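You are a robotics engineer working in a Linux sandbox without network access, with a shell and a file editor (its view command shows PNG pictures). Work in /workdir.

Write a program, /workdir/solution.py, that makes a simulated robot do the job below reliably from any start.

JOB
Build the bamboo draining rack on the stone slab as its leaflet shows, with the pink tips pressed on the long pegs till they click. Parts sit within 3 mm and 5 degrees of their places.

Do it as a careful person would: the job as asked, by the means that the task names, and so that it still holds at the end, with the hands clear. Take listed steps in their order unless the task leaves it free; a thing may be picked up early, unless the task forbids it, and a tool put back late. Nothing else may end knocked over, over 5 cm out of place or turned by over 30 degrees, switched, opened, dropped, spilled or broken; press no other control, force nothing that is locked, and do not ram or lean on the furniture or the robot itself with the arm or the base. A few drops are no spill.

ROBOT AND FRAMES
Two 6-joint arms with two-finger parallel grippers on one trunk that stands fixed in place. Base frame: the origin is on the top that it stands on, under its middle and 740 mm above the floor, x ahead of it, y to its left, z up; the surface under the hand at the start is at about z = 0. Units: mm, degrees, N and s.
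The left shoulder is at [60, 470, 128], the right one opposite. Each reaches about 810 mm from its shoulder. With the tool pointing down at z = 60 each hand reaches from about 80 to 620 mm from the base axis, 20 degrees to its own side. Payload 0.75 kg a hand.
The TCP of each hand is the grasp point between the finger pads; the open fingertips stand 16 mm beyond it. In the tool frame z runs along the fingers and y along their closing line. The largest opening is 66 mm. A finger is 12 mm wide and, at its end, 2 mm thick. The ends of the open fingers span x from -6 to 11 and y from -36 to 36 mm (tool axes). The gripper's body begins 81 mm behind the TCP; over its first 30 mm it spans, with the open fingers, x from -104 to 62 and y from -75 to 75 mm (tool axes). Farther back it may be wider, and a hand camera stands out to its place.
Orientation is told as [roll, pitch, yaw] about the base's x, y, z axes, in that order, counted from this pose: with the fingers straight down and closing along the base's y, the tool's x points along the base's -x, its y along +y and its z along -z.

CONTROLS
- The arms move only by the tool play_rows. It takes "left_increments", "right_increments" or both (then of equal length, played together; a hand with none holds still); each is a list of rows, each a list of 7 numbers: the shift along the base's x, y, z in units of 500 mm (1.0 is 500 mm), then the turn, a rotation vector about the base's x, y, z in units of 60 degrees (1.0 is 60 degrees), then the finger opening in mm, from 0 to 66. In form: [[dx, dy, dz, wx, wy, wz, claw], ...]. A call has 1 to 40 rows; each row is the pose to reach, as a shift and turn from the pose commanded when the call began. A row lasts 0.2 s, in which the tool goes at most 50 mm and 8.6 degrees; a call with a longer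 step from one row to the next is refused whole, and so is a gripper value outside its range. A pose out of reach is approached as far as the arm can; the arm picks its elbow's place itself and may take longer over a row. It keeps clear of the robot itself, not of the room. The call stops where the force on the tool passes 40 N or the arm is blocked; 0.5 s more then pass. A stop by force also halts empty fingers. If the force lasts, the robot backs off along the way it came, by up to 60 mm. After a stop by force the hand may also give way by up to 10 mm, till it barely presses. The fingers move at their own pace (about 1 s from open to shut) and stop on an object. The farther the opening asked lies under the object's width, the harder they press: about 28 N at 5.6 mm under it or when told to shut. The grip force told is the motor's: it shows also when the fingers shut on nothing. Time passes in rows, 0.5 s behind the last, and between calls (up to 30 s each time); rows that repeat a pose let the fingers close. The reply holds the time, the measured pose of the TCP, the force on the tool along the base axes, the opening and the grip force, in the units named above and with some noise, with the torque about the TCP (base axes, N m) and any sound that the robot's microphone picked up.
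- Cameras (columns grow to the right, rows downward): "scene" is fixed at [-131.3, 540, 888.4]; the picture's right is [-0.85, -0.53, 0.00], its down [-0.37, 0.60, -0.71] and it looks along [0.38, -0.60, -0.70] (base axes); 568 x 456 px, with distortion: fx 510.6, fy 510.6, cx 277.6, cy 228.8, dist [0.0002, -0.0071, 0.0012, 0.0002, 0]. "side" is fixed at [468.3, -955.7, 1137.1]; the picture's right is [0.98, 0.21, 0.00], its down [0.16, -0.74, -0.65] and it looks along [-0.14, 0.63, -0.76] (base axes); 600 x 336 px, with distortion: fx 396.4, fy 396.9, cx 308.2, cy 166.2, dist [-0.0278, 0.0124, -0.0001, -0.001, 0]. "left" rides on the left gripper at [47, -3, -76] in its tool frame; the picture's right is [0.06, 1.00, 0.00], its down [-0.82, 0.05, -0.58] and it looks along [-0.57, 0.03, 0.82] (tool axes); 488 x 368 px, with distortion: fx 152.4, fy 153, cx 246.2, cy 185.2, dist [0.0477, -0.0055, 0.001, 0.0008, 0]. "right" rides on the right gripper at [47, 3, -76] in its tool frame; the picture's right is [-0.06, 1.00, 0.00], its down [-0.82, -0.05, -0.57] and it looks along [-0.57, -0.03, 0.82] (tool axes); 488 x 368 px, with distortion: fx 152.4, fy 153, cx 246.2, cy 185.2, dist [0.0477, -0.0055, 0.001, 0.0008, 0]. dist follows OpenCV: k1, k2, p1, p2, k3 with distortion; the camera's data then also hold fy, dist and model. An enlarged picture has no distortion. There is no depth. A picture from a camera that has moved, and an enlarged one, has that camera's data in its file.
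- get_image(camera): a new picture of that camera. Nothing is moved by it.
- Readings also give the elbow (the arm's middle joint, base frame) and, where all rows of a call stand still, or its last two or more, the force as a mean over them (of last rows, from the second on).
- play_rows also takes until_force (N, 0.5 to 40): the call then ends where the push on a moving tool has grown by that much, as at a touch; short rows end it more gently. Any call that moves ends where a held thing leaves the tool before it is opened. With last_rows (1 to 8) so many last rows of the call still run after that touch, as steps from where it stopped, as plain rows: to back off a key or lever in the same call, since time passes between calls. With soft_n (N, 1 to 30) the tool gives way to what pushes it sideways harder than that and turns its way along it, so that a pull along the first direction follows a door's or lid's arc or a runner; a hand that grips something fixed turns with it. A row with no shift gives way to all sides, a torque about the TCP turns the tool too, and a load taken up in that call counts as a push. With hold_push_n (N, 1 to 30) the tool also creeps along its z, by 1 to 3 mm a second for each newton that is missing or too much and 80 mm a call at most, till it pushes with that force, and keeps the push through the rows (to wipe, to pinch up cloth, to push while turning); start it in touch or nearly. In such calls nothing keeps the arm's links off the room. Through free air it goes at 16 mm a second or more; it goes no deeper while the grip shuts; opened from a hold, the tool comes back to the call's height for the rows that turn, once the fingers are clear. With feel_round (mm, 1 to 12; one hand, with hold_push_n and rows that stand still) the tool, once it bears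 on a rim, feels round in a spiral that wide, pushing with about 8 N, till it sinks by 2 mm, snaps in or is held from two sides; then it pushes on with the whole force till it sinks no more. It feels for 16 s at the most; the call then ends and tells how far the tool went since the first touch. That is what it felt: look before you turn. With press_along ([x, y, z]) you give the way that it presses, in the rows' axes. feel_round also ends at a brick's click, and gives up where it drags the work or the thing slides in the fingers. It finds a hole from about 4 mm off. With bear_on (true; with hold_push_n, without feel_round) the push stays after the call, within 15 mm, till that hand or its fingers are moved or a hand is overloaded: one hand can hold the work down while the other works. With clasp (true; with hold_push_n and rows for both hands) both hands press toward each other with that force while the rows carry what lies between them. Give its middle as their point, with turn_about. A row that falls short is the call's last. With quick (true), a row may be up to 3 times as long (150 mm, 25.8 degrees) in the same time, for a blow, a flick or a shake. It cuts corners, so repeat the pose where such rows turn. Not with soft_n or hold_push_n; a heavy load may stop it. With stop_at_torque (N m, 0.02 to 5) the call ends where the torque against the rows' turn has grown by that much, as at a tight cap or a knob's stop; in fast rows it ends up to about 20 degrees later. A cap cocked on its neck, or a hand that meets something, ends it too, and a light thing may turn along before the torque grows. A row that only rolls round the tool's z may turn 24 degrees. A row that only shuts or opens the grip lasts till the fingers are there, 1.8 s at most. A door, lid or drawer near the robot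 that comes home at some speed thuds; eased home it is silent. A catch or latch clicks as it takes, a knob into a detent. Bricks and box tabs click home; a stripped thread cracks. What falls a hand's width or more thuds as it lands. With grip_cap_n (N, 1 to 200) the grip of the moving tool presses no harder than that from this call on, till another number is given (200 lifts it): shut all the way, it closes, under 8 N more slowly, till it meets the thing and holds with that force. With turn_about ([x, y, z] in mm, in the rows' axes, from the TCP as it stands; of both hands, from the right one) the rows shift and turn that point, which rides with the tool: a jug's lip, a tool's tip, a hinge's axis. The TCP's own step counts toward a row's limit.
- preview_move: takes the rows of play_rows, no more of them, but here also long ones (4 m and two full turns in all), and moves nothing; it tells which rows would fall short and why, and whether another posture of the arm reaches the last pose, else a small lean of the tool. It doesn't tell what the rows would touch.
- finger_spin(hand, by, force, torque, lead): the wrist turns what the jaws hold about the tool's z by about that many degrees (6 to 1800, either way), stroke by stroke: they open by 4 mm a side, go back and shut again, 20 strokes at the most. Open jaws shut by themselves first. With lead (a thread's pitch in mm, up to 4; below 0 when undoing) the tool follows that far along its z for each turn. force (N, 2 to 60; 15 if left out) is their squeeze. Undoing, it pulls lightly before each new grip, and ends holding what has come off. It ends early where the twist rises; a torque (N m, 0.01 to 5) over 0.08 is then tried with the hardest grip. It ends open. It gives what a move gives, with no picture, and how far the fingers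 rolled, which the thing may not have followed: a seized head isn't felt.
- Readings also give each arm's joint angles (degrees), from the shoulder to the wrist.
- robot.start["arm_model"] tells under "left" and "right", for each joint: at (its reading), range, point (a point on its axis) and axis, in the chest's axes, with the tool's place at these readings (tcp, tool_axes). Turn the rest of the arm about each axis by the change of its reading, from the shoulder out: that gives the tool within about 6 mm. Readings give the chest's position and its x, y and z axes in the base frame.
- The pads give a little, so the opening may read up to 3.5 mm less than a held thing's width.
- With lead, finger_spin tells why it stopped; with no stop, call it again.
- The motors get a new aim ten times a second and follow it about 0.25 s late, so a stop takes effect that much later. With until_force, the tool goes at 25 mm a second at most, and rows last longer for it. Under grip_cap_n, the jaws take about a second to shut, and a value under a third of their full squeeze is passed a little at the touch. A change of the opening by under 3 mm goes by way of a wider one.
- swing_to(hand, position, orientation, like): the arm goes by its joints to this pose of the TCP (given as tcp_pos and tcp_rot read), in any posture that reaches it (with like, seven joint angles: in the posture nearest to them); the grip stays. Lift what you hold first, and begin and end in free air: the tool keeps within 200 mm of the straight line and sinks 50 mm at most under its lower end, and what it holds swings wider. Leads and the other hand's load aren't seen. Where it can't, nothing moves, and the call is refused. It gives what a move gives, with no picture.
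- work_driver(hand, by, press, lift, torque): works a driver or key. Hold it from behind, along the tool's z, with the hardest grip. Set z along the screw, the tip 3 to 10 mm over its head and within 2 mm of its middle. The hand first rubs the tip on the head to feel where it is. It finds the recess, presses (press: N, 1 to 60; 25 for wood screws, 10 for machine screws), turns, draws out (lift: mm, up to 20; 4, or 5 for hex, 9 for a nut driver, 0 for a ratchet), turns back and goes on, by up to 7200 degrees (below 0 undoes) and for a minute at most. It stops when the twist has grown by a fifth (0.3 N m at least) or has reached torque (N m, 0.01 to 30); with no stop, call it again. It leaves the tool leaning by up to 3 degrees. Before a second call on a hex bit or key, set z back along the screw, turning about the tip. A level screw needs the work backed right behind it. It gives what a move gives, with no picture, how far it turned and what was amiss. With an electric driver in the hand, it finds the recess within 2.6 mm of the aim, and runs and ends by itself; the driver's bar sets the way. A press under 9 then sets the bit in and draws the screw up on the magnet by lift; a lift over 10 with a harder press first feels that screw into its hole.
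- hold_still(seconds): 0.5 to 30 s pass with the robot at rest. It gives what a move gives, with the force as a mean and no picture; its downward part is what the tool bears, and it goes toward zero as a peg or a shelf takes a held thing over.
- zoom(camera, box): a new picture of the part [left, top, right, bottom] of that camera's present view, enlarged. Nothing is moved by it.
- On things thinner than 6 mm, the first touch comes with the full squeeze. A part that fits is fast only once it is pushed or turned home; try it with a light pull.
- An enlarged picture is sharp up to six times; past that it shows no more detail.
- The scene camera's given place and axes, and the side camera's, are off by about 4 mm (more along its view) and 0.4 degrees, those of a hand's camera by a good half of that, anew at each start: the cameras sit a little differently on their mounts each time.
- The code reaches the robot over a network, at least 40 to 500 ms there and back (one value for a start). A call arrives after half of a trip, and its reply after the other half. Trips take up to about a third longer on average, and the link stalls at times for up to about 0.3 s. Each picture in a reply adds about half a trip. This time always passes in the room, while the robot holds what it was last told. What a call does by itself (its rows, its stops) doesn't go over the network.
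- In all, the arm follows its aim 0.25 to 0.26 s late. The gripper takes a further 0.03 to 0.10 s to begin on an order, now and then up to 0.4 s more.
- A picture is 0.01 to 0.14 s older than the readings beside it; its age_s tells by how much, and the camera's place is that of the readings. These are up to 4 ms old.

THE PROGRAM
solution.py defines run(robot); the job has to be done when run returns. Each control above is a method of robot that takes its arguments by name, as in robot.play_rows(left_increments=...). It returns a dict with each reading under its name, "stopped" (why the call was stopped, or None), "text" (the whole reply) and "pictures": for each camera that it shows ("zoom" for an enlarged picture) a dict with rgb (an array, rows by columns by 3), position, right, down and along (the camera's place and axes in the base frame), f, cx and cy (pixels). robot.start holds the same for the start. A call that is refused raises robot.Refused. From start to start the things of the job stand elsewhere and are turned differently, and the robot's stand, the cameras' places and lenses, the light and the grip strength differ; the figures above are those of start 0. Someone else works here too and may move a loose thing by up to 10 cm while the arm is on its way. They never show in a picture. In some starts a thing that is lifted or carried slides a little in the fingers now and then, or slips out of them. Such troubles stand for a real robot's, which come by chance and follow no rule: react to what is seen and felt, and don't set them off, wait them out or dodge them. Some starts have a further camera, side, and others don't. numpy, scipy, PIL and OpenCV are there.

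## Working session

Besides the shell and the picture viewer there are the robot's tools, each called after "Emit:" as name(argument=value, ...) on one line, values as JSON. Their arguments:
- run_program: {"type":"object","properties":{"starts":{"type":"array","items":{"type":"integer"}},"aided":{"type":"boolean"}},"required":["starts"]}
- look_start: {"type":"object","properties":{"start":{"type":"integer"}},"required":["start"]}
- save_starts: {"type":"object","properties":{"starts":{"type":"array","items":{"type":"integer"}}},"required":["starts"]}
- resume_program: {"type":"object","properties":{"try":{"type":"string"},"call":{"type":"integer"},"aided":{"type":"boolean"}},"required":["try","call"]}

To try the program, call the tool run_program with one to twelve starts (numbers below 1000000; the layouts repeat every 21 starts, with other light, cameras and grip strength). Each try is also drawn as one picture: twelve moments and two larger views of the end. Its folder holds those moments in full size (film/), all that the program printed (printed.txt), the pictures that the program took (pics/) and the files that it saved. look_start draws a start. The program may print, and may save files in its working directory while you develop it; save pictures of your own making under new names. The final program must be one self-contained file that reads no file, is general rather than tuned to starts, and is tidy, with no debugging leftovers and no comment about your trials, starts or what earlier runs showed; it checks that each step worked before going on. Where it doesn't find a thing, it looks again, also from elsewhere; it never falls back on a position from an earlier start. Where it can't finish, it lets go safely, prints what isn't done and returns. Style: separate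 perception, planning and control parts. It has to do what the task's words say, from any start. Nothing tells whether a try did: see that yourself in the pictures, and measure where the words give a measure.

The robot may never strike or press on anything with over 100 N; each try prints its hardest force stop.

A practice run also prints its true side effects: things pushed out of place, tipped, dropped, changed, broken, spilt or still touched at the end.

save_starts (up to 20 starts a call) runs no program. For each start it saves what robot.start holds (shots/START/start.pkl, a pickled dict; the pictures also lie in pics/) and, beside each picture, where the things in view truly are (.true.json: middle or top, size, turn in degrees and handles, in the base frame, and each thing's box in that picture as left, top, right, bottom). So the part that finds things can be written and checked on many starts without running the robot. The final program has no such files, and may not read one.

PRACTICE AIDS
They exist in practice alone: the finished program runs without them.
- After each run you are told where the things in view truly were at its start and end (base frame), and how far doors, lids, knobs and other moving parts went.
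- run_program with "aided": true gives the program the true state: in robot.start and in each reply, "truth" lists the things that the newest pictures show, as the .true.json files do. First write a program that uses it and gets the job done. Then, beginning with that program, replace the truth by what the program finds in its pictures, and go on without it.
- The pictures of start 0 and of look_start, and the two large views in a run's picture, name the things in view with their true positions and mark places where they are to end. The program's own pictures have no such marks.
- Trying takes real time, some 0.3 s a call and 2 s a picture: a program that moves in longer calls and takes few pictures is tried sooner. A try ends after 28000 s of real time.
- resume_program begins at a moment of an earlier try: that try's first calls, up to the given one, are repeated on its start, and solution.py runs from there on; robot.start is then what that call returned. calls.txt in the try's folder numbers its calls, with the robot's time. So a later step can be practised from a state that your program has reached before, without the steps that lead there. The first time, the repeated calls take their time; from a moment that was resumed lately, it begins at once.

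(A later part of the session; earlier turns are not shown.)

```bash
cd /workdir; cat src/00_math.py src/10_shapes.py src/30_chain.py
```

```text
"""Builds the bamboo draining rack on its slab with two soft arms and their hand cameras.

Perception fits edge models of the parts to the pictures and keeps all poses, with each arm's
calibration, in one Kalman filter. Planning picks clear, reachable grasps. Control closes the
loop over the joints' friction and feels the parts home. Units are mm, radians and N.
"""
import itertools
from collections import namedtuple
from contextlib import contextmanager

import cv2
import numpy as np
from scipy.spatial.transform import Rotation

cv2.setNumThreads(1)

DEG = np.pi / 180
UP = np.array([0.0, 0.0, 1.0])
TOOL_DOWN = np.diag([-1.0, 1.0, -1.0])


# ======================================================================== poses

def unit(v):
    return v / np.maximum(np.linalg.norm(v, axis=-1, keepdims=True), 1e-9)


def wrap(angle):
    return (angle + np.pi) % (2 * np.pi) - np.pi


def skew(v):
    return np.array([[0, -v[2], v[1]], [v[2], 0, -v[0]], [-v[1], v[0], 0]])


def turn(rotvec):
    return cv2.Rodrigues(np.asarray(rotvec, float).reshape(3, 1))[0]


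def turn_of(matrix):
    return Rotation.from_matrix(matrix).as_rotvec()


def pose(position=(0, 0, 0), rotation=None):
    result = np.eye(4)
    result[:3, 3] = position
    if rotation is not None:
        result[:3, :3] = rotation
    return result


def flat(x, y, z=0.0, yaw=0.0):
    return pose((x, y, z), turn(UP * yaw))


def yaw_of(frame):
    return np.arctan2(frame[1, 0], frame[0, 0])


def tilt_of(frame):
    return np.arccos(np.clip(frame[2, 2], -1, 1))


def inverse(frame):
    return pose(-frame[:3, :3].T @ frame[:3, 3], frame[:3, :3].T)


def from_twist(twist):
    return pose(twist[:3], turn(twist[3:]))


def to_twist(frame):
    return np.r_[frame[:3, 3], turn_of(frame[:3, :3])]


def carry(frame, points):
    return np.asarray(points, float) @ frame[:3, :3].T + frame[:3, 3]


def adjoint(frame):
    """Maps a small motion in the frame's own axes to one about the base's origin."""
    result = np.zeros((6, 6))
    result[:3, :3] = result[3:, 3:] = frame[:3, :3]
    result[:3, 3:] = skew(frame[:3, 3]) @ frame[:3, :3]
    return result


def spread(shift, angle):
    """Six standard deviations from those of the shift (mm) and of the turn (degrees)."""
    return np.r_[np.broadcast_to(shift, 3), np.broadcast_to(angle, 3) * DEG]


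# ======================================================================== perception: shapes

def tone(rgb):
    """Brightness and two hues on a log scale, so that exposure and colour cast only shift them."""
    logs = np.log(np.asarray(rgb, np.float32) + 10)
    return logs @ np.array([[1 / 6, 1, -0.7], [1 / 6, 0, 1.4], [1 / 6, -1, -0.7]], np.float32)


TABLE, STONE, BAMBOO, PINK, WHITE, GREEN, STEEL = range(7)
TONES = tone([(150, 152, 155), (88, 90, 94), (205, 152, 85), (210, 145, 140), (215, 212, 208),
              (58, 68, 64), (150, 150, 150)])


class Shape:
    """A rigid part as boxes and upright cones, with points along the edges that it can show."""

    STEP = 1.5

    def __init__(self, material):
        self.material = material
        self.boxes, self.cones, self.holes, self.rows = [], [], [], []

    def add_box(self, low, high):
        self.boxes.append((low, high))

    def add_point(self, corner, along, face, other, fillet):
        """A point of the edge, rounded by the fillet, between two faces with the given normals."""
        face, other = np.array(face, float), np.array(other, float)
        self.rows.append(np.r_[corner - fillet * (face + other) / (1 + face @ other), along, face, other, fillet, 0])

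    def add_line(self, start, end, face, other, fillet, margin=1.0):
        start, end = np.array(start, float), np.array(end, float)
        along = unit(end - start)
        for s in np.arange(margin + self.STEP / 2, np.linalg.norm(end - start) - margin, self.STEP):
            self.add_point(start + s * along, along, face, other, fillet)

    def add_ring(self, x, y, z, radius, face=(0, 1), other=(0, 1), fillet=0.0):
        """A circular edge; the normals of its faces are given as (outward, upward)."""
        count = int(max(12, 2 * np.pi * radius / self.STEP))
        for angle in np.arange(count) * 2 * np.pi / count:
            out = np.array([np.cos(angle), np.sin(angle), 0])
            self.add_point(out * radius + (x, y, z), np.cross(UP, out), out * face[0] + UP * face[1],
                           out * other[0] + UP * other[1], fillet)

    def add_hole(self, x, y, z, radius, through=1e4):
        self.holes.append((x, y, z, radius, through))
        self.add_ring(x, y, z, radius)

    def add_turned(self, x, y, profile, material=None):
        """A turned solid from its profile of (radius, height, fillet), bottom first."""
        normals = [(0, -1)]
        for (r0, z0, f0), (r1, z1, f1) in zip(profile, profile[1:]):
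            normals.append(unit(np.array([z1 - z0, r0 - r1], float)))
            if z1 > z0:
                self.cones.append((x, y, r0, z0, r1, z1, self.material if material is None else material))
            if z1 > z0 and r0 == r1:
                for z in np.arange(z0 + f0 + self.STEP / 2, z1 - f1, self.STEP):
                    self.rows += [np.r_[x, y, z, UP, np.zeros(6), r0, side] for side in (-1, 1)]
        for (radius, z, fillet), face, other in zip(profile, normals, normals[1:] + [(0, 1)]):
            self.add_ring(x, y, z, radius, face, other, fillet)

    def add_prism(self, outline, half_width, fillet):
        """The edges of an anticlockwise outline in x and z, drawn out along y."""
        corners = np.array([(x, 0, z) for x, z in outline], float)
        across = np.array([0.0, 1.0, 0.0])
        for before, here, after in zip(np.roll(corners, 1, 0), corners, np.roll(corners, -1, 0)):
            face, last = unit(np.cross(across, after - here)), unit(np.cross(across, here - before))
            for side in (-across, across):
                self.add_line(here + side * half_width, after + side * half_width, face, side, fillet)
            if last @ (after - here) < 0:
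                self.add_line(here - across * half_width, here + across * half_width, face, last, fillet)

    def add_block(self, half_length, half_width, height, fillet):
        self.add_box((-half_length, -half_width, 0), (half_length, half_width, height))
        self.add_prism([(-half_length, 0), (half_length, 0), (half_length, height), (-half_length, height)],
                       half_width, fillet)

    def finish(self):
        self.rows = np.array(self.rows)
        self.rank = (np.arange(len(self.rows)) * 0.381966) % 1
        self.fillet = np.where(self.rows[:, 13] == 0, self.rows[:, 12], 0)
        self.boxes = np.array(self.boxes, float).reshape(-1, 2, 3)
        corners = [c for box in self.boxes for c in box]
        for x, y, r0, z0, r1, z1, _ in self.cones:
            corners += [(x - max(r0, r1), y - max(r0, r1), z0), (x + max(r0, r1), y + max(r0, r1), z1)]
        self.low, self.high = np.min(corners, 0), np.max(corners, 0)
        self.middle = (self.low + self.high) / 2
        return self

    def edges(self, eye):
        """Edge points and their tangents as seen from the eye, in the part's frame, and which show both faces."""
        centre, along, face, other = (self.rows[:, i:i + 3] for i in (0, 3, 6, 9))
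        radius, side = self.rows[:, 12:13], self.rows[:, 13:14]
        sight = eye - centre
        normal, outward = unit(np.cross(along, sight)), unit(face + other)
        normal *= np.where(side != 0, side, np.sign(np.sum(normal * outward, 1, keepdims=True)))
        both = (np.sum(face * sight, 1) > 0) & (np.sum(other * sight, 1) > 0)
        normal[both] = outward[both]
        return centre + radius * normal, along, both & (np.sum(face * other, 1) < 0.99)

    @staticmethod
    def enter(low, high, eye, rays):
        """Which rays meet a box, at what distance and through the face of which axis."""
        a, b = (low - eye) / rays, (high - eye) / rays
        near, far = np.minimum(a, b), np.maximum(a, b)
        first = np.maximum(np.maximum(near[:, 0], near[:, 1]), near[:, 2])
        last = np.minimum(np.minimum(far[:, 0], far[:, 1]), far[:, 2])
        return (first < last) & (last > 0), first, near

    def cast(self, eye, rays):
        """For each ray: distance to the first hit, the normal there and the material."""
        depth = np.full(len(rays), np.inf)
        normal = np.zeros((len(rays), 3))
        material = np.full(len(rays), self.material)
        for low, high in self.boxes:
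            meets, first, near = self.enter(low, high, eye, rays)
            hit = np.flatnonzero(meets & (first < depth))
            depth[hit], normal[hit] = first[hit], -np.eye(3)[near[hit].argmax(1)] * np.sign(rays[hit])
        for x, y, r0, z0, r1, z1, stuff in self.cones:
            origin = eye - (x, y, z0)
            slope = (r1 - r0) / (z1 - z0)
            base = r0 + slope * origin[2]
            a = rays[:, 0] ** 2 + rays[:, 1] ** 2 - (slope * rays[:, 2]) ** 2
            b = rays[:, :2] @ origin[:2] - base * slope * rays[:, 2]
            square = b * b - a * (origin[:2] @ origin[:2] - base * base)
            wall = (-b - np.sqrt(np.abs(square))) / np.where(np.abs(a) < 1e-12, 1e-12, a)
            height = origin[2] + wall * rays[:, 2]
            hit = (square > 0) & (height > 0) & (height < z1 - z0) & (wall > 0) & (wall < depth)
            outward = unit(origin[:2] + wall[hit, None] * rays[hit, :2])
            depth[hit], material[hit] = wall[hit], stuff
            normal[hit] = unit(np.c_[outward, np.full(len(outward), -slope)])
            for level, radius, sign in ((z1 - z0, r1, 1), (0, r0, -1)):
                lid = (level - origin[2]) / rays[:, 2]
                inside = np.sum((origin[:2] + lid[:, None] * rays[:, :2]) ** 2, 1) < radius ** 2
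                hit = inside & (lid > 0) & (lid < depth)
                depth[hit], normal[hit], material[hit] = lid[hit], UP * sign, stuff
        hit = np.flatnonzero(np.isfinite(depth))
        points = eye + depth[hit, None] * rays[hit]
        for x, y, z, radius, through in self.holes:
            inside = (np.hypot(points[:, 0] - x, points[:, 1] - y) < radius) & (np.abs(points[:, 2] - z) < 0.1)
            normal[hit[inside]] = -UP
            leave = points[inside] - rays[hit[inside]] / rays[hit[inside], 2:] * through
            depth[hit[inside][np.hypot(leave[:, 0] - x, leave[:, 1] - y) < radius]] = np.inf
        return depth, normal, material


SLAB_TOP, PIN_HEIGHT, PIN_X, GAUGE = 14.0, 8.0, 112.5, 50.0
RAIL_HEIGHT, NOTCH_FLOOR, NOTCHES, DOWEL_X, DOWEL_HEIGHT = 24.0, 16.0, (-135.0, -90.0, -45.0, 0.0), 95.0, 13.0
BAR_HEIGHT, BAR_LAP, PLATE_HEIGHT = 20.0, 6.0, 14.0
LONG_PEG, SHORT_PEG, SPIGOT, PEG_FOOT = 125.0, 80.0, 10.0, 20.0
HOLDER_TOP, HOLDER_FLOOR, HOLDER_PITCH, HOLDER_ROWS = 26.0, 6.0, 41.0, 22.0
TIP_RADIUS, TIP_HEIGHT = 8.5, 18.5
CUP_RADIUS, CUP_HEIGHT = 21.7, 105.0
EASED = 0.6


def slab_shape():
    shape = Shape(STONE)
    shape.add_box((-160, -80, 4), (160, 80, SLAB_TOP))
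    for s in (-1, 1):
        shape.add_line((-160, s * 80, SLAB_TOP), (160, s * 80, SLAB_TOP), UP, (0, s, 0), 2.5, 6)
        shape.add_line((s * 160, -80, SLAB_TOP), (s * 160, 80, SLAB_TOP), UP, (s, 0, 0), 2.5, 6)
        for x in (-PIN_X, PIN_X):
            shape.add_turned(x, s * GAUGE, [(3, SLAB_TOP, 0), (3, SLAB_TOP + PIN_HEIGHT, 1)], STEEL)
    return shape.finish()


def rail_shape():
    shape = Shape(BAMBOO)
    outline, ends = [(-155, 0), (155, 0), (155, RAIL_HEIGHT)], [155]
    for x in NOTCHES[::-1]:
        high, low = x + 10.35, x - 10.35
        outline += [(high, RAIL_HEIGHT), (high, NOTCH_FLOOR), (low, NOTCH_FLOOR), (low, RAIL_HEIGHT)]
        ends += [high, low]
        shape.add_hole(x, 0, NOTCH_FLOOR, 6.5)
    shape.add_prism(outline + [(-155, RAIL_HEIGHT)], 11, EASED)
    shape.add_box((-155, -11, 0), (155, 11, NOTCH_FLOOR))
    for high, low in np.reshape(ends + [-155], (-1, 2)):
        shape.add_box((low, -11, 0), (high, 11, RAIL_HEIGHT))
    shape.add_turned(DOWEL_X, 0, [(4, RAIL_HEIGHT, 0), (4, RAIL_HEIGHT + DOWEL_HEIGHT, 1.2)])
    return shape.finish()


def bar_shape():
    shape = Shape(BAMBOO)
    outline = [(72, 0), (72, BAR_HEIGHT), (-72, BAR_HEIGHT), (-72, 0)]
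    for x in (-GAUGE, GAUGE):
        outline += [(x - 11.5, 0), (x - 11.5, BAR_LAP), (x + 11.5, BAR_LAP), (x + 11.5, 0)]
        shape.add_hole(x, 0, BAR_HEIGHT, 6.5, BAR_HEIGHT - BAR_LAP)
    shape.add_prism(outline, 10, EASED)
    shape.add_box((-72, -10, BAR_LAP), (72, 10, BAR_HEIGHT))
    for low, high in ((-72, -GAUGE - 11.5), (11.5 - GAUGE, GAUGE - 11.5), (GAUGE + 11.5, 72)):
        shape.add_box((low, -10, 0), (high, 10, BAR_LAP))
    return shape.finish()


def plate_shape():
    shape = Shape(BAMBOO)
    shape.add_block(72, 29, PLATE_HEIGHT, EASED)
    for x, radius in ((-GAUGE, 4.6), (0, 22.4), (GAUGE, 4.6)):
        shape.add_hole(x, 0, PLATE_HEIGHT, radius, PLATE_HEIGHT)
    return shape.finish()


def peg_shape(length):
    shape = Shape(BAMBOO)
    neck = length - SPIGOT
    top = [(6, neck, 1.0), (4, neck, 0), (4, length, 1.2)] if length == LONG_PEG else [(6, length, 1.8)]
    shape.add_turned(0, 0, [(6, 0, 1.8)] + top)
    return shape.finish()


def holder_shape():
    shape = Shape(GREEN)
    shape.add_block(75.5, 37, HOLDER_TOP, 0.0)
    return shape.finish()


def tip_shape():
    shape = Shape(PINK)
    shape.add_turned(0, 0, [(TIP_RADIUS, 0, 0.5), (TIP_RADIUS, TIP_HEIGHT - 4, 0.5), (4.5, TIP_HEIGHT, 0.5)])
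    return shape.finish()


def cup_shape():
    shape = Shape(WHITE)
    shape.add_turned(0, 0, [(CUP_RADIUS, 0, 2), (CUP_RADIUS, CUP_HEIGHT, 0.6)])
    shape.add_hole(0, 0, CUP_HEIGHT, 18)
    return shape.finish()


SHAPES = {"slab": slab_shape(), "rail": rail_shape(), "bar": bar_shape(), "plate": plate_shape(),
          "long peg": peg_shape(LONG_PEG), "short peg": peg_shape(SHORT_PEG), "holder": holder_shape(),
          "tip": tip_shape(), "cup": cup_shape()}


# ======================================================================== kinematics

class Chain:
    """One arm as waist, shoulder, elbow and a three-joint wrist, sized from the robot's arm model."""

    END = turn((0, -np.pi / 2, 0)) @ TOOL_DOWN

    def __init__(self, model, chest):
        joints = [i for i, (low, high) in enumerate(model["range"]) if high > low]
        points = np.array(model["point"], float)[joints] + chest
        tool = pose(np.array(model["tcp"]) + chest, Rotation.from_matrix(np.array(model["tool_axes"]).T).as_matrix())
        self.shoulder = points[1]
        self.upper, self.fore = np.linalg.norm(points[2] - points[1]), np.linalg.norm(points[4] - points[2])
        self.hand = np.linalg.norm(tool[:3, 3] - points[4])
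        here = self.joints(tool)
        signs = np.sign(np.sum(self.twists(here)[3:].T * np.array(model["axis"])[joints], 1))
        travel = (np.array(model["range"])[joints] - np.array(model["at"])[joints, None]) * DEG
        self.limits = np.sort(here[:, None] + signs[:, None] * travel, 1)

    def stretch(self, tool):
        """Distance of the wrist from the shoulder, as a share of the straight arm."""
        return np.linalg.norm(tool[:3, 3] - self.hand * tool[:3, 2] - self.shoulder) / (self.upper + self.fore)

    def within_reach(self, tool):
        """The pose itself, or one drawn in level toward the shoulder till the arm is a little bent."""
        wrist = tool[:3, 3] - self.hand * tool[:3, 2] - self.shoulder
        most = np.sqrt(max((0.98 * (self.upper + self.fore)) ** 2 - wrist[2] ** 2, 1))
        return pose(np.r_[wrist[:2] * min(most / np.hypot(*wrist[:2]) - 1, 0), 0]) @ tool

    def joints(self, tool):
        """Elbow-up joint angles for a pose; beyond reach, those of the straight arm."""
        wrist = tool[:3, 3] - self.hand * tool[:3, 2] - self.shoulder
        waist, span = np.arctan2(wrist[1], wrist[0]), np.linalg.norm(wrist)
        bend = np.arccos(np.clip((span ** 2 - self.upper ** 2 - self.fore ** 2) / (2 * self.upper * self.fore), -1, 1))
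        dip = -np.arcsin(wrist[2] / span) - np.arctan2(self.fore * np.sin(bend), self.upper + self.fore * np.cos(bend))
        m = (turn(UP * waist) @ turn((0, dip + bend, 0))).T @ tool[:3, :3] @ self.END.T
        return np.array([waist, dip, bend, np.arctan2(m[1, 0], -m[2, 0]), np.arccos(np.clip(m[0, 0], -1, 1)),
                         np.arctan2(m[0, 1], m[0, 2])])

    def links(self, q):
        """The six joint axes, a point on each, and the tool's pose."""
        waist = turn(UP * q[0])
        upper = waist @ turn((0, q[1], 0))
        fore = upper @ turn((0, q[2], 0))
        rolled = fore @ turn((q[3], 0, 0))
        bent = rolled @ turn((0, q[4], 0))
        elbow = self.shoulder + self.upper * upper[:, 0]
        wrist = elbow + self.fore * fore[:, 0]
        axes = np.array([UP, waist[:, 1], waist[:, 1], fore[:, 0], rolled[:, 1], bent[:, 0]])
        points = np.array([self.shoulder, self.shoulder, elbow, wrist, wrist, wrist])
        return axes, points, pose(wrist + self.hand * bent[:, 0], bent @ turn((q[5], 0, 0)) @ self.END)

    def tool(self, q):
        return self.links(q)[2]

    def twists(self, q):
        """The tool's motion about the base's origin for each joint, as columns."""
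        axes, points, _ = self.links(q)
        return np.c_[np.cross(points, axes), axes].T

    def weights(self, q):
        """The torque (N m) that the links' rough weights put on each joint."""
        axes, points, tool = self.links(q)
        middles = (points[1:4] + np.vstack([points[2:4], tool[:3, 3]])) / 2
        moments = np.cross(middles - points[:, None], -UP) * np.array([0.008, 0.007, 0.009])[:, None]
        beyond = np.arange(3) >= np.array([0, 0, 1, 2, 2, 2])[:, None]
        return np.einsum("jl,jlc,jc->j", beyond, moments, axes)

    def margin(self, q):
        return np.min(np.minimum(q - self.limits[:, 0], self.limits[:, 1] - q))
```

```bash
cd /workdir; cat src/80_job.py src/70_arm.py
```

```text
# ======================================================================== control: the job

ORDER = ("rail", "bar", "plate", "long peg", "tip", "short peg", "cup")
SURVEY = {"right": ((5, 250, -5), (45, 250, -5), (85, 230, -5), (70, 430, 10), (52, 460, 12), (28, 460, 12), (5, 430, 5),
                    (10, 260, 0)),
          "left": ((20, 430, 10), (38, 460, 12), (60, 450, 10), (85, 300, 0), (55, 300, 0))}
SURVEY_HEIGHT = 290.0


class Astray(Trouble):
    """A thing isn't where it was believed to be."""

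    def __init__(self, thing):
        super().__init__(f"the {thing.kind} isn't where it was")
        self.thing = thing


class Seat:
    """Where a part belongs, as a pose on another thing, and how deep it goes in after its first touch."""

    def __init__(self, kind, base, frame, depth):
        self.kind, self.base, self.frame, self.depth = kind, base, frame, depth
        reach = {"rail": PIN_X, "bar": GAUGE, "plate": GAUGE}.get(kind, 0)
        self.keys = np.array([(-reach, 0, 0), (reach, 0, 0)])

    def pose(self):
        return self.base.pose() @ self.frame

    def spun(self, spin):
        return Seat(self.kind, self.base, self.frame @ flat(0, 0, 0, spin), self.depth)

    def miss(self, thing):
        """How far the part's mating points lie beside and above their places."""
        off = carry(inverse(self.pose()) @ thing.pose(), self.keys) - self.keys
        return np.linalg.norm(off[:, :2], axis=1).max(), off[:, 2].max()


def seats_for(kind, scene):
    slab, rail_top = scene.of_kind("slab")[0], SLAB_TOP + RAIL_HEIGHT
    bar_foot = SLAB_TOP + NOTCH_FLOOR - BAR_LAP
    if kind == "rail":
        return [Seat(kind, slab, flat(0, y, SLAB_TOP), PIN_HEIGHT) for y in (-GAUGE, GAUGE)]
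    if kind == "bar":
        return [Seat(kind, slab, flat(x, 0, bar_foot, np.pi / 2), rail_top - bar_foot) for x in NOTCHES]
    if kind == "plate":
        return [Seat(kind, slab, flat(DOWEL_X, 0, rail_top, np.pi / 2), DOWEL_HEIGHT)]
    if kind == "tip":
        return [Seat(kind, peg, flat(0, 0, LONG_PEG - SPIGOT), SPIGOT) for peg in scene.of_kind("long peg") if peg.built]
    if kind == "cup":
        return [Seat(kind, slab, flat(DOWEL_X, 0, SLAB_TOP), RAIL_HEIGHT + PLATE_HEIGHT)]
    return [Seat(kind, slab, flat(x, y, PEG_FOOT), bar_foot + BAR_HEIGHT - PEG_FOOT)
            for x in (NOTCHES[:2] if kind == "long peg" else NOTCHES[2:]) for y in (-GAUGE, GAUGE)]


class Builder:
    """Does the leaflet's steps."""

    def __init__(self, robot):
        self.belief = Belief()
        self.arms = [Arm(robot, self.belief, side) for side in ("right", "left")]
        self.eyes = [Eye(robot, self.belief, name) for name in ("scene", "side") if name in robot.start["pictures"]]
        self.scene = Scene(self.belief)
        self.planner = Planner(self.arms, self.scene)
        self.busy, self.filled = None, {kind: {} for kind in ORDER}

    # ---- moving

    def travel(self, arm, goal, settle=True):
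        if self.busy not in (None, arm):
            self.park(self.busy)
        self.busy, points = arm, gripper_points(arm.grip)
        if arm.held:
            points = np.vstack([points, carry(arm.held.value, outline_points(arm.held.shape))])
        arm.follow(route(arm, self.planner.terrain(arm.held), points, goal), settle=settle)

    def park(self, arm):
        self.travel(arm, view_pose(arm, 15, 260, 0, 280), settle=False)
        self.busy = None

    def align(self, arm, goal, keys, tolerance, rounds):
        """Glides to a tool pose till the given points, in tool axes, lie within the tolerance of their aims."""
        for _ in range(rounds):
            arm.glide(goal)
            miss = np.linalg.norm((carry(arm.tool(), keys) - carry(goal, keys)) * (1, 1, 0.5), axis=1).max()
            if miss < tolerance:
                return
        if miss > 3:
            raise Trouble(f"the {arm.side} arm doesn't get to its aim")

    # ---- looking round

    def tour(self):
        """Takes both hand cameras round over the table, calibrating them on the way; returns their views."""
        views = []
        for arm in self.arms:
            arm.grip = WIDE_OPEN
            for bearing, radius, tilt in SURVEY[arm.side]:
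                self.travel(arm, view_pose(arm, bearing, radius, tilt, SURVEY_HEIGHT), settle=radius > 450)
                if radius <= 300:
                    arm.eye.calibrate()
                views.append(self.scene.view(arm.eye))
                self.scene.discover(LARGE, views[-1:])
        return views

    def inspect(self, frame):
        """An enlarged view of a spot from close by."""
        arm, tool = self.planner.vantage(frame[:3, 3], 200)
        if self.busy is not arm or np.linalg.norm(arm.tool()[:3, 3] - tool[:3, 3]) > 60:
            arm.grip = WIDE_OPEN
            self.travel(arm, tool, settle=False)
        return [self.scene.close_view(self.scene.view(arm.eye), frame)]

    def survey(self):
        views = self.tour()
        self.scene.review(views)
        views += [self.scene.view(eye, eye.wide) for eye in self.eyes]
        self.scene.clutter = carve(views, self.belief.things)
        self.scene.discover(SMALL, views, self.inspect)
        self.scene.clutter = carve(views, self.belief.things)

    def seek(self, thing):
        """Looks from several places for a thing that has been moved."""
        spot, views = thing.pose()[:3, 3] * (1, 1, 0), []
        region = WORKTOP & (np.linalg.norm(GRID - spot[:2], axis=-1) < 150)
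        for height in (220, 250, 280):
            arm, tool = self.planner.vantage(spot, height, [view.camera()[:3, 3] for view in views])
            arm.grip = WIDE_OPEN
            self.travel(arm, tool, settle=False)
            views.append(self.scene.view(arm.eye))
            closer = (lambda frame: [self.scene.close_view(views[-1], frame)]) if thing.kind in SMALL else (lambda frame: views)
            if self.scene.locate(thing, find(thing.kind, views, region), closer):
                return
        raise Trouble(f"the {thing.kind} can't be found")

    # ---- taking a part

    def pick(self, move):
        arm, thing, hold = move.arm, move.thing, HOLDS[move.thing.kind]
        above = thing.shape.high[2] - hold.height
        arm.grip = opening_for(self.planner.terrain(thing), thing.pose() @ move.grasp, hold)
        self.travel(arm, raised(thing.pose() @ move.grasp, above + HOVER))
        root = thing.parent or thing
        self.belief.loosen(root, sliding(root.kind, 1.2, 0.5))
        self.scene.look(arm.eye)
        if self.scene.look(arm.eye, around(raised(thing.pose(), thing.shape.high[2]), 45)).get(thing, 0) < 0.45:
            raise Astray(root)
        pads = np.array([(FINGERTIP_X, 0, FINGERTIP_Z)])
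        if arm.grip - hold.width < 14:
            self.align(arm, raised(thing.pose() @ move.grasp, above + 4), pads, 0.8, 3)
        self.align(arm, thing.pose() @ move.grasp, pads, 1.0, 3)
        stood = thing.pose()
        arm.set_grip(0)
        if not -4 < arm.width() - hold.width < 2:
            raise Trouble(f"the fingers missed the {thing.kind}")
        self.take(arm, thing, stood)
        if thing.kind.endswith("peg"):
            arm.relax()
            arm.glide(raised(arm.tool(), 26), 2.5, settle=False)
            self.belief.loosen(root, sliding(root.kind, 2.5, 1))

    def take(self, arm, thing, stood):
        """Hands a part over to the arm in the filter; the pads have centred it and squared it up."""
        held = inverse(arm.tool()) @ stood
        axis = 1 if HOLDS[thing.kind].symmetry <= 2 else None
        across = held[:3, 1] * np.sign(held[1, 1]) if axis else unit(np.array([0, 1, 0]) - held[1, 2] * held[:3, 2])
        held[:3, :3] = turn(np.cross(across, (0, 1, 0))) @ held[:3, :3]
        held[1, 3] = 0.0
        self.belief.put(thing, arm.hand, held, spread((1.0, 0.35, 1.0), (0.5, 1.2, 0.5)), arm.tool())
        arm.held, thing.built = thing, False

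    # ---- setting a part down

    def release(self, arm, parent, sigma):
        thing, hold = arm.held, HOLDS[arm.held.kind]
        arm.relax()
        where = thing.pose()
        arm.set_grip(opening_for(self.planner.terrain(thing), arm.tool(), hold))
        arm.held = None
        self.belief.put(thing, parent, where if parent is None else inverse(parent.pose()) @ where, sigma)
        above = thing.shape.high[2] - hold.height
        tools = rise(arm, arm.tool(), arm.tool()[2, 3] + above + HOVER)
        arm.follow(tools + tools[-1:])

    def sight_held(self, arm, points):
        """Looks at the held part, which may have slid along the pads."""
        thing = arm.held
        for slide in (1.5, 6.0):
            self.belief.loosen(thing, spread((slide, 0.1, slide), (0.2, 1.3 * slide, 0.2)), arm.tool())
            self.scene.look(arm.eye)
            support = self.scene.look(arm.eye, points)
            if support.get(thing, 0) > 0.45:
                return support
        raise Trouble(f"the {thing.kind} can't be made out in the hand")

    def set_down(self, arm, frame):
        thing = arm.held
        self.travel(arm, raised(frame, 20) @ inverse(thing.value))
        self.sight_held(arm, around(thing.pose(), 50))
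        self.lower(arm, lambda height: raised(frame, height) @ inverse(thing.value), 20, -1, 2)
        self.release(arm, None, spread(1, 1))
        where = thing.pose()
        self.belief.put(thing, None, flat(*where[:2, 3], 0, yaw_of(where)), sliding(thing.kind, 2.5, 1))
        self.scene.look(arm.eye)

    @staticmethod
    def lower(arm, goal, start, end, push):
        """Goes down through the given heights with the friction shaken out, and bears on the part at the end."""
        heights = np.r_[np.linspace(start, end, int((start - end) / 2) + 4), [end] * 5]
        pushes = np.clip(np.arange(len(heights)) - len(heights) + 7, 0, 4) / 4 * push
        bearing = arm.bearing(arm.held.pose()[:3, 3], -UP)
        joints = np.array([arm.joints_for(goal(height)) for height in heights]) + pushes[:, None] * bearing
        arm.play(joints + shaking(np.r_[np.full(len(heights) - 3, 1.8), 1.2, 0.7, 0]))

    @staticmethod
    def feel_round(arm, goal, height, radius):
        """Circles outward under a light push, so that the part finds its opening."""
        shares = np.r_[np.linspace(0.25, 1, 26), 0.7, 0.4, 0, 0]
        circle = [pose((share * radius * np.cos(i * 0.6), share * radius * np.sin(i * 0.6), 0)) @ goal(height)
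                  for i, share in enumerate(shares)]
        bearing = arm.bearing(arm.held.pose()[:3, 3], -2 * UP)
        arm.play(np.array([arm.joints_for(tool) for tool in circle]) + bearing + shaking(1.8 * np.ceil(shares)))

    def insert(self, arm, seat):
        """Lines the held part up over its seat and feels it home; False if it stays on the rim."""
        thing = arm.held

        def goal(height):
            return raised(seat.pose(), height) @ inverse(thing.value)

        mouth = around(raised(seat.pose(), seat.depth), 45)
        self.belief.loosen(self.scene.of_kind("slab")[0], sliding("slab", 0.6, 0.2))
        self.sight_held(arm, mouth)
        arm.glide(goal(seat.depth + 4))
        self.scene.look(arm.eye, mouth)
        self.align(arm, goal(seat.depth + 2), carry(thing.value, seat.keys), 0.7, 4)
        entry = seat.depth - 4
        self.lower(arm, goal, seat.depth + 2, entry, 0)
        if seat.miss(thing)[1] > entry + 2:
            self.feel_round(arm, goal, entry, 3.0)
        if seat.miss(thing)[1] > entry + 2:
            return False
        self.lower(arm, goal, entry, 0, 3)
        if seat.kind == "tip":
            return self.press(arm, goal)
        if seat.miss(thing)[1] > 1.5:
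            self.feel_round(arm, goal, 0, 2.0)
        return seat.miss(thing)[1] < 2.5

    def press(self, arm, goal):
        """Pushes harder and harder along the peg till the tip clicks."""
        bearing = arm.bearing(arm.held.pose()[:3, 3], -UP)
        for force in (6, 10, 14, 18, 22, 26, 30):
            arm.play(arm.joints_for(goal(0)) + force * bearing + shaking([1.2, 1.2, 0.8, 0.5, 0]))
            if "click" in arm.reply["text"]:
                return True
        return False

    def fit(self, move, seat):
        arm, thing, seat = move.arm, move.thing, seat.spun(move.spin)
        self.pick(move)
        for _ in range(3):
            self.travel(arm, raised(seat.pose(), seat.depth + 18) @ inverse(thing.value))
            if self.insert(arm, seat):
                break
        else:
            raise Trouble(f"the {thing.kind} doesn't go in")
        self.release(arm, seat.base, spread(1.2, (1.2, 1.2, 0.8 * bool(seat.keys.any()))))
        self.scene.look(arm.eye, around(raised(thing.pose(), thing.shape.high[2]), 60))
        beside, above = seat.miss(thing)
        if beside > 2.5 or above > 3:
            raise Trouble(f"the {thing.kind} doesn't sit right")
        lean = 0.8 if thing.kind.endswith("peg") else 0.05
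        self.belief.put(thing, seat.base, seat.frame, spread((0.3, 0.3, 0.1), (lean, lean, 0.1)))
        thing.built = True

    # ---- the steps

    def advance(self, kind):
        """Seats one more part of a kind, or brings one within reach; False when none is left to seat."""
        seats = {index: seat for index, seat in enumerate(seats_for(kind, self.scene)) if index not in self.filled[kind]}
        if not seats:
            return False
        things = self.scene.loose(kind)
        options = dict(zip(seats, self.planner.moves(things, [seat.pose() for seat in seats.values()])))
        easy = {index: sum(move.cost < 9 for move in moves) for index, moves in options.items()}
        index = min(seats, key=lambda i: (easy[i] == 0, easy[i], -options[i][0].cost * (1 if easy[i] else -1)))
        move = options[index][0]
        if not easy[index] and not kind.endswith("peg"):
            cost, detour, frame = min((self.planner.detour(thing, seats[index].pose()) for thing in things),
                                      key=lambda option: option[0])
            if cost + 5 < move.cost:
                self.pick(detour)
                self.set_down(detour.arm, frame @ flat(0, 0, 0, detour.spin))
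                return True
        if move.cost >= FAR:
            raise Trouble(f"no arm can bring a {kind} to its place")
        self.fit(move, seats[index])
        self.filled[kind][index] = move.thing
        return True

    def build(self):
        for kind in ORDER:
            for _ in range(20):
                try:
                    if not self.advance(kind):
                        break
                except Astray as trouble:
                    self.seek(trouble.thing)
        self.park(self.busy)

# ======================================================================== control: one arm

FRICTION = np.array([0.27, 0.7, -0.6, 0.7, 0.3, 0.45]) * DEG
STIFFNESS = np.array([60e3, 250e3, 220e3, 12e3, 40e3, 12e3])
ROW_SHIFT, ROW_TURN, MOST_ROWS = 45.0, 8.0 * DEG, 40


class Trouble(Exception):
    """A step didn't work out."""


def reading(reply, side):
    rotation = Rotation.from_euler("xyz", reply[side + "_tcp_rot"], degrees=True).as_matrix()
    return pose(reply[side + "_tcp_pos"], rotation @ TOOL_DOWN)


def shaking(sizes):
    """Joint offsets that swing to and fro across the friction band, so that the joints follow their aim."""
    return (np.asarray(sizes) * (-1.0) ** np.arange(len(sizes))[::-1])[:, None] * FRICTION


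class Sag:
    """Learns, for each joint, how far it rests from its command: a drifting offset and a part due to weight."""

    def __init__(self, chain):
        self.chain = chain
        self.value = np.zeros((6, 2))
        self.cov = np.tile(np.diag(np.square([0.4 * DEG, 0.1 * DEG])), (6, 1, 1))

    def features(self, q):
        weights = self.chain.weights(q)
        return np.c_[np.ones(6), weights - (0, 6, 4, 0, 0, 0)]

    def at(self, q):
        return np.sum(self.value * self.features(q), 1)

    def loosen(self, angle):
        self.cov[:, 0, 0] += angle ** 2

    def learn(self, q, miss):
        features = self.features(q)
        lever = np.einsum("jab,jb->ja", self.cov, features)
        gain = lever / (np.sum(lever * features, 1) + (0.07 * DEG) ** 2)[:, None]
        self.value += gain * np.clip(miss, -1.2 * DEG, 1.2 * DEG)[:, None]
        self.cov -= gain[:, :, None] * lever[:, None, :]
        self.loosen(0.04 * DEG)


class Arm:
    """Drives one soft arm to true poses."""

    SETTLE = np.linspace(1.7, 0.5, 10)

    def __init__(self, robot, belief, side):
        self.robot, self.side = robot, side
        self.chain = Chain(robot.start["arm_model"][side], np.array(robot.start["chest position"]))
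        self.command = reading(robot.start, side)
        self.eye = HandEye(robot, belief, side, self.chain, self.command)
        self.hand, self.linkage, self.sag = self.eye.hand, self.eye.linkage, Sag(self.chain)
        self.reply, self.grip, self.held = robot.start, WIDE_OPEN, None
        self.aim = self.linkage.q

    def tool(self):
        return self.hand.pose()

    def width(self):
        return self.reply[self.side + "_grip_width"]

    def force(self):
        return np.array(self.reply.get(self.side + "_mean force", self.reply[self.side + "_wrist_force"]))

    def joints_for(self, tool):
        return self.linkage.joints_for(tool @ inverse(self.hand.value))

    def tool_at(self, q):
        return self.linkage.tool_at(q) @ self.hand.value

    def bearing(self, point, force):
        """The joint offsets that make the arm push with a force at a point."""
        return self.chain.twists(self.linkage.q).T @ np.r_[force, np.cross(point, force)] / STIFFNESS

    def play(self, joints):
        """Commands these joint readings, one a row, with further rows between those that lie far apart."""
        commands, last = [], self.chain.joints(self.command)
        for aim in joints:
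            q = aim + self.sag.at(aim)
            step = to_twist(inverse(self.chain.tool(last)) @ self.chain.tool(q))
            count = int(max(np.linalg.norm(step[:3]) / ROW_SHIFT, np.linalg.norm(step[3:]) / ROW_TURN) * 1.05) + 1
            commands += [self.chain.tool(last + (q - last) * (i + 1) / count) for i in range(count)]
            last = q
        for batch in np.array_split(commands, (len(commands) - 1) // MOST_ROWS + 1):
            rows = [np.r_[(c[:3, 3] - self.command[:3, 3]) / 500, turn_of(c[:3, :3] @ self.command[:3, :3].T) / (60 * DEG),
                          self.grip].tolist() for c in batch]
            self.reply = self.robot.play_rows(**{self.side + "_increments": rows})
            self.command, self.aim = batch[-1], joints[-1]
            self.eye.follow(reading(self.reply, self.side), self.width())
            if self.reply["stopped"]:
                self.command, self.aim = reading(self.reply, self.side), self.linkage.q
                raise Trouble(f"the {self.side} arm was stopped: {self.reply['stopped']}")

    def follow(self, tools, shake=0.0, settle=False):
        """Goes through true poses; to settle, it shakes the friction out at the last and learns the sag there."""
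        joints = [self.joints_for(tool) for tool in tools]
        self.sag.loosen(min(0.3 * np.abs(joints[-1] - self.aim).max(), 0.15 * DEG))
        sizes = np.r_[np.full(len(joints), shake), self.SETTLE[:len(self.SETTLE) * settle], 0]
        joints = np.array(joints + [joints[-1]] * (len(sizes) - len(joints)))
        self.play(joints + shaking(sizes))
        if settle:
            self.sag.learn(joints[-1], joints[-1] - self.linkage.q)

    def glide(self, tool, step=8.0, settle=True):
        """A short, straight move with the friction shaken out on the way."""
        start = self.tool()
        twist = to_twist(inverse(start) @ tool)
        count = int(max(np.linalg.norm(twist[:3]) / step, np.linalg.norm(twist[3:]) / (3 * DEG))) + 1
        self.follow([start @ from_twist(twist * (i + 1) / count) for i in range(count)], 1.5, settle)

        self.grip = float(opening)
        self.play([self.aim] * 3)

    def relax(self):
        """Takes the push out of the joints."""
        self.play([self.linkage.q] * 2)
```

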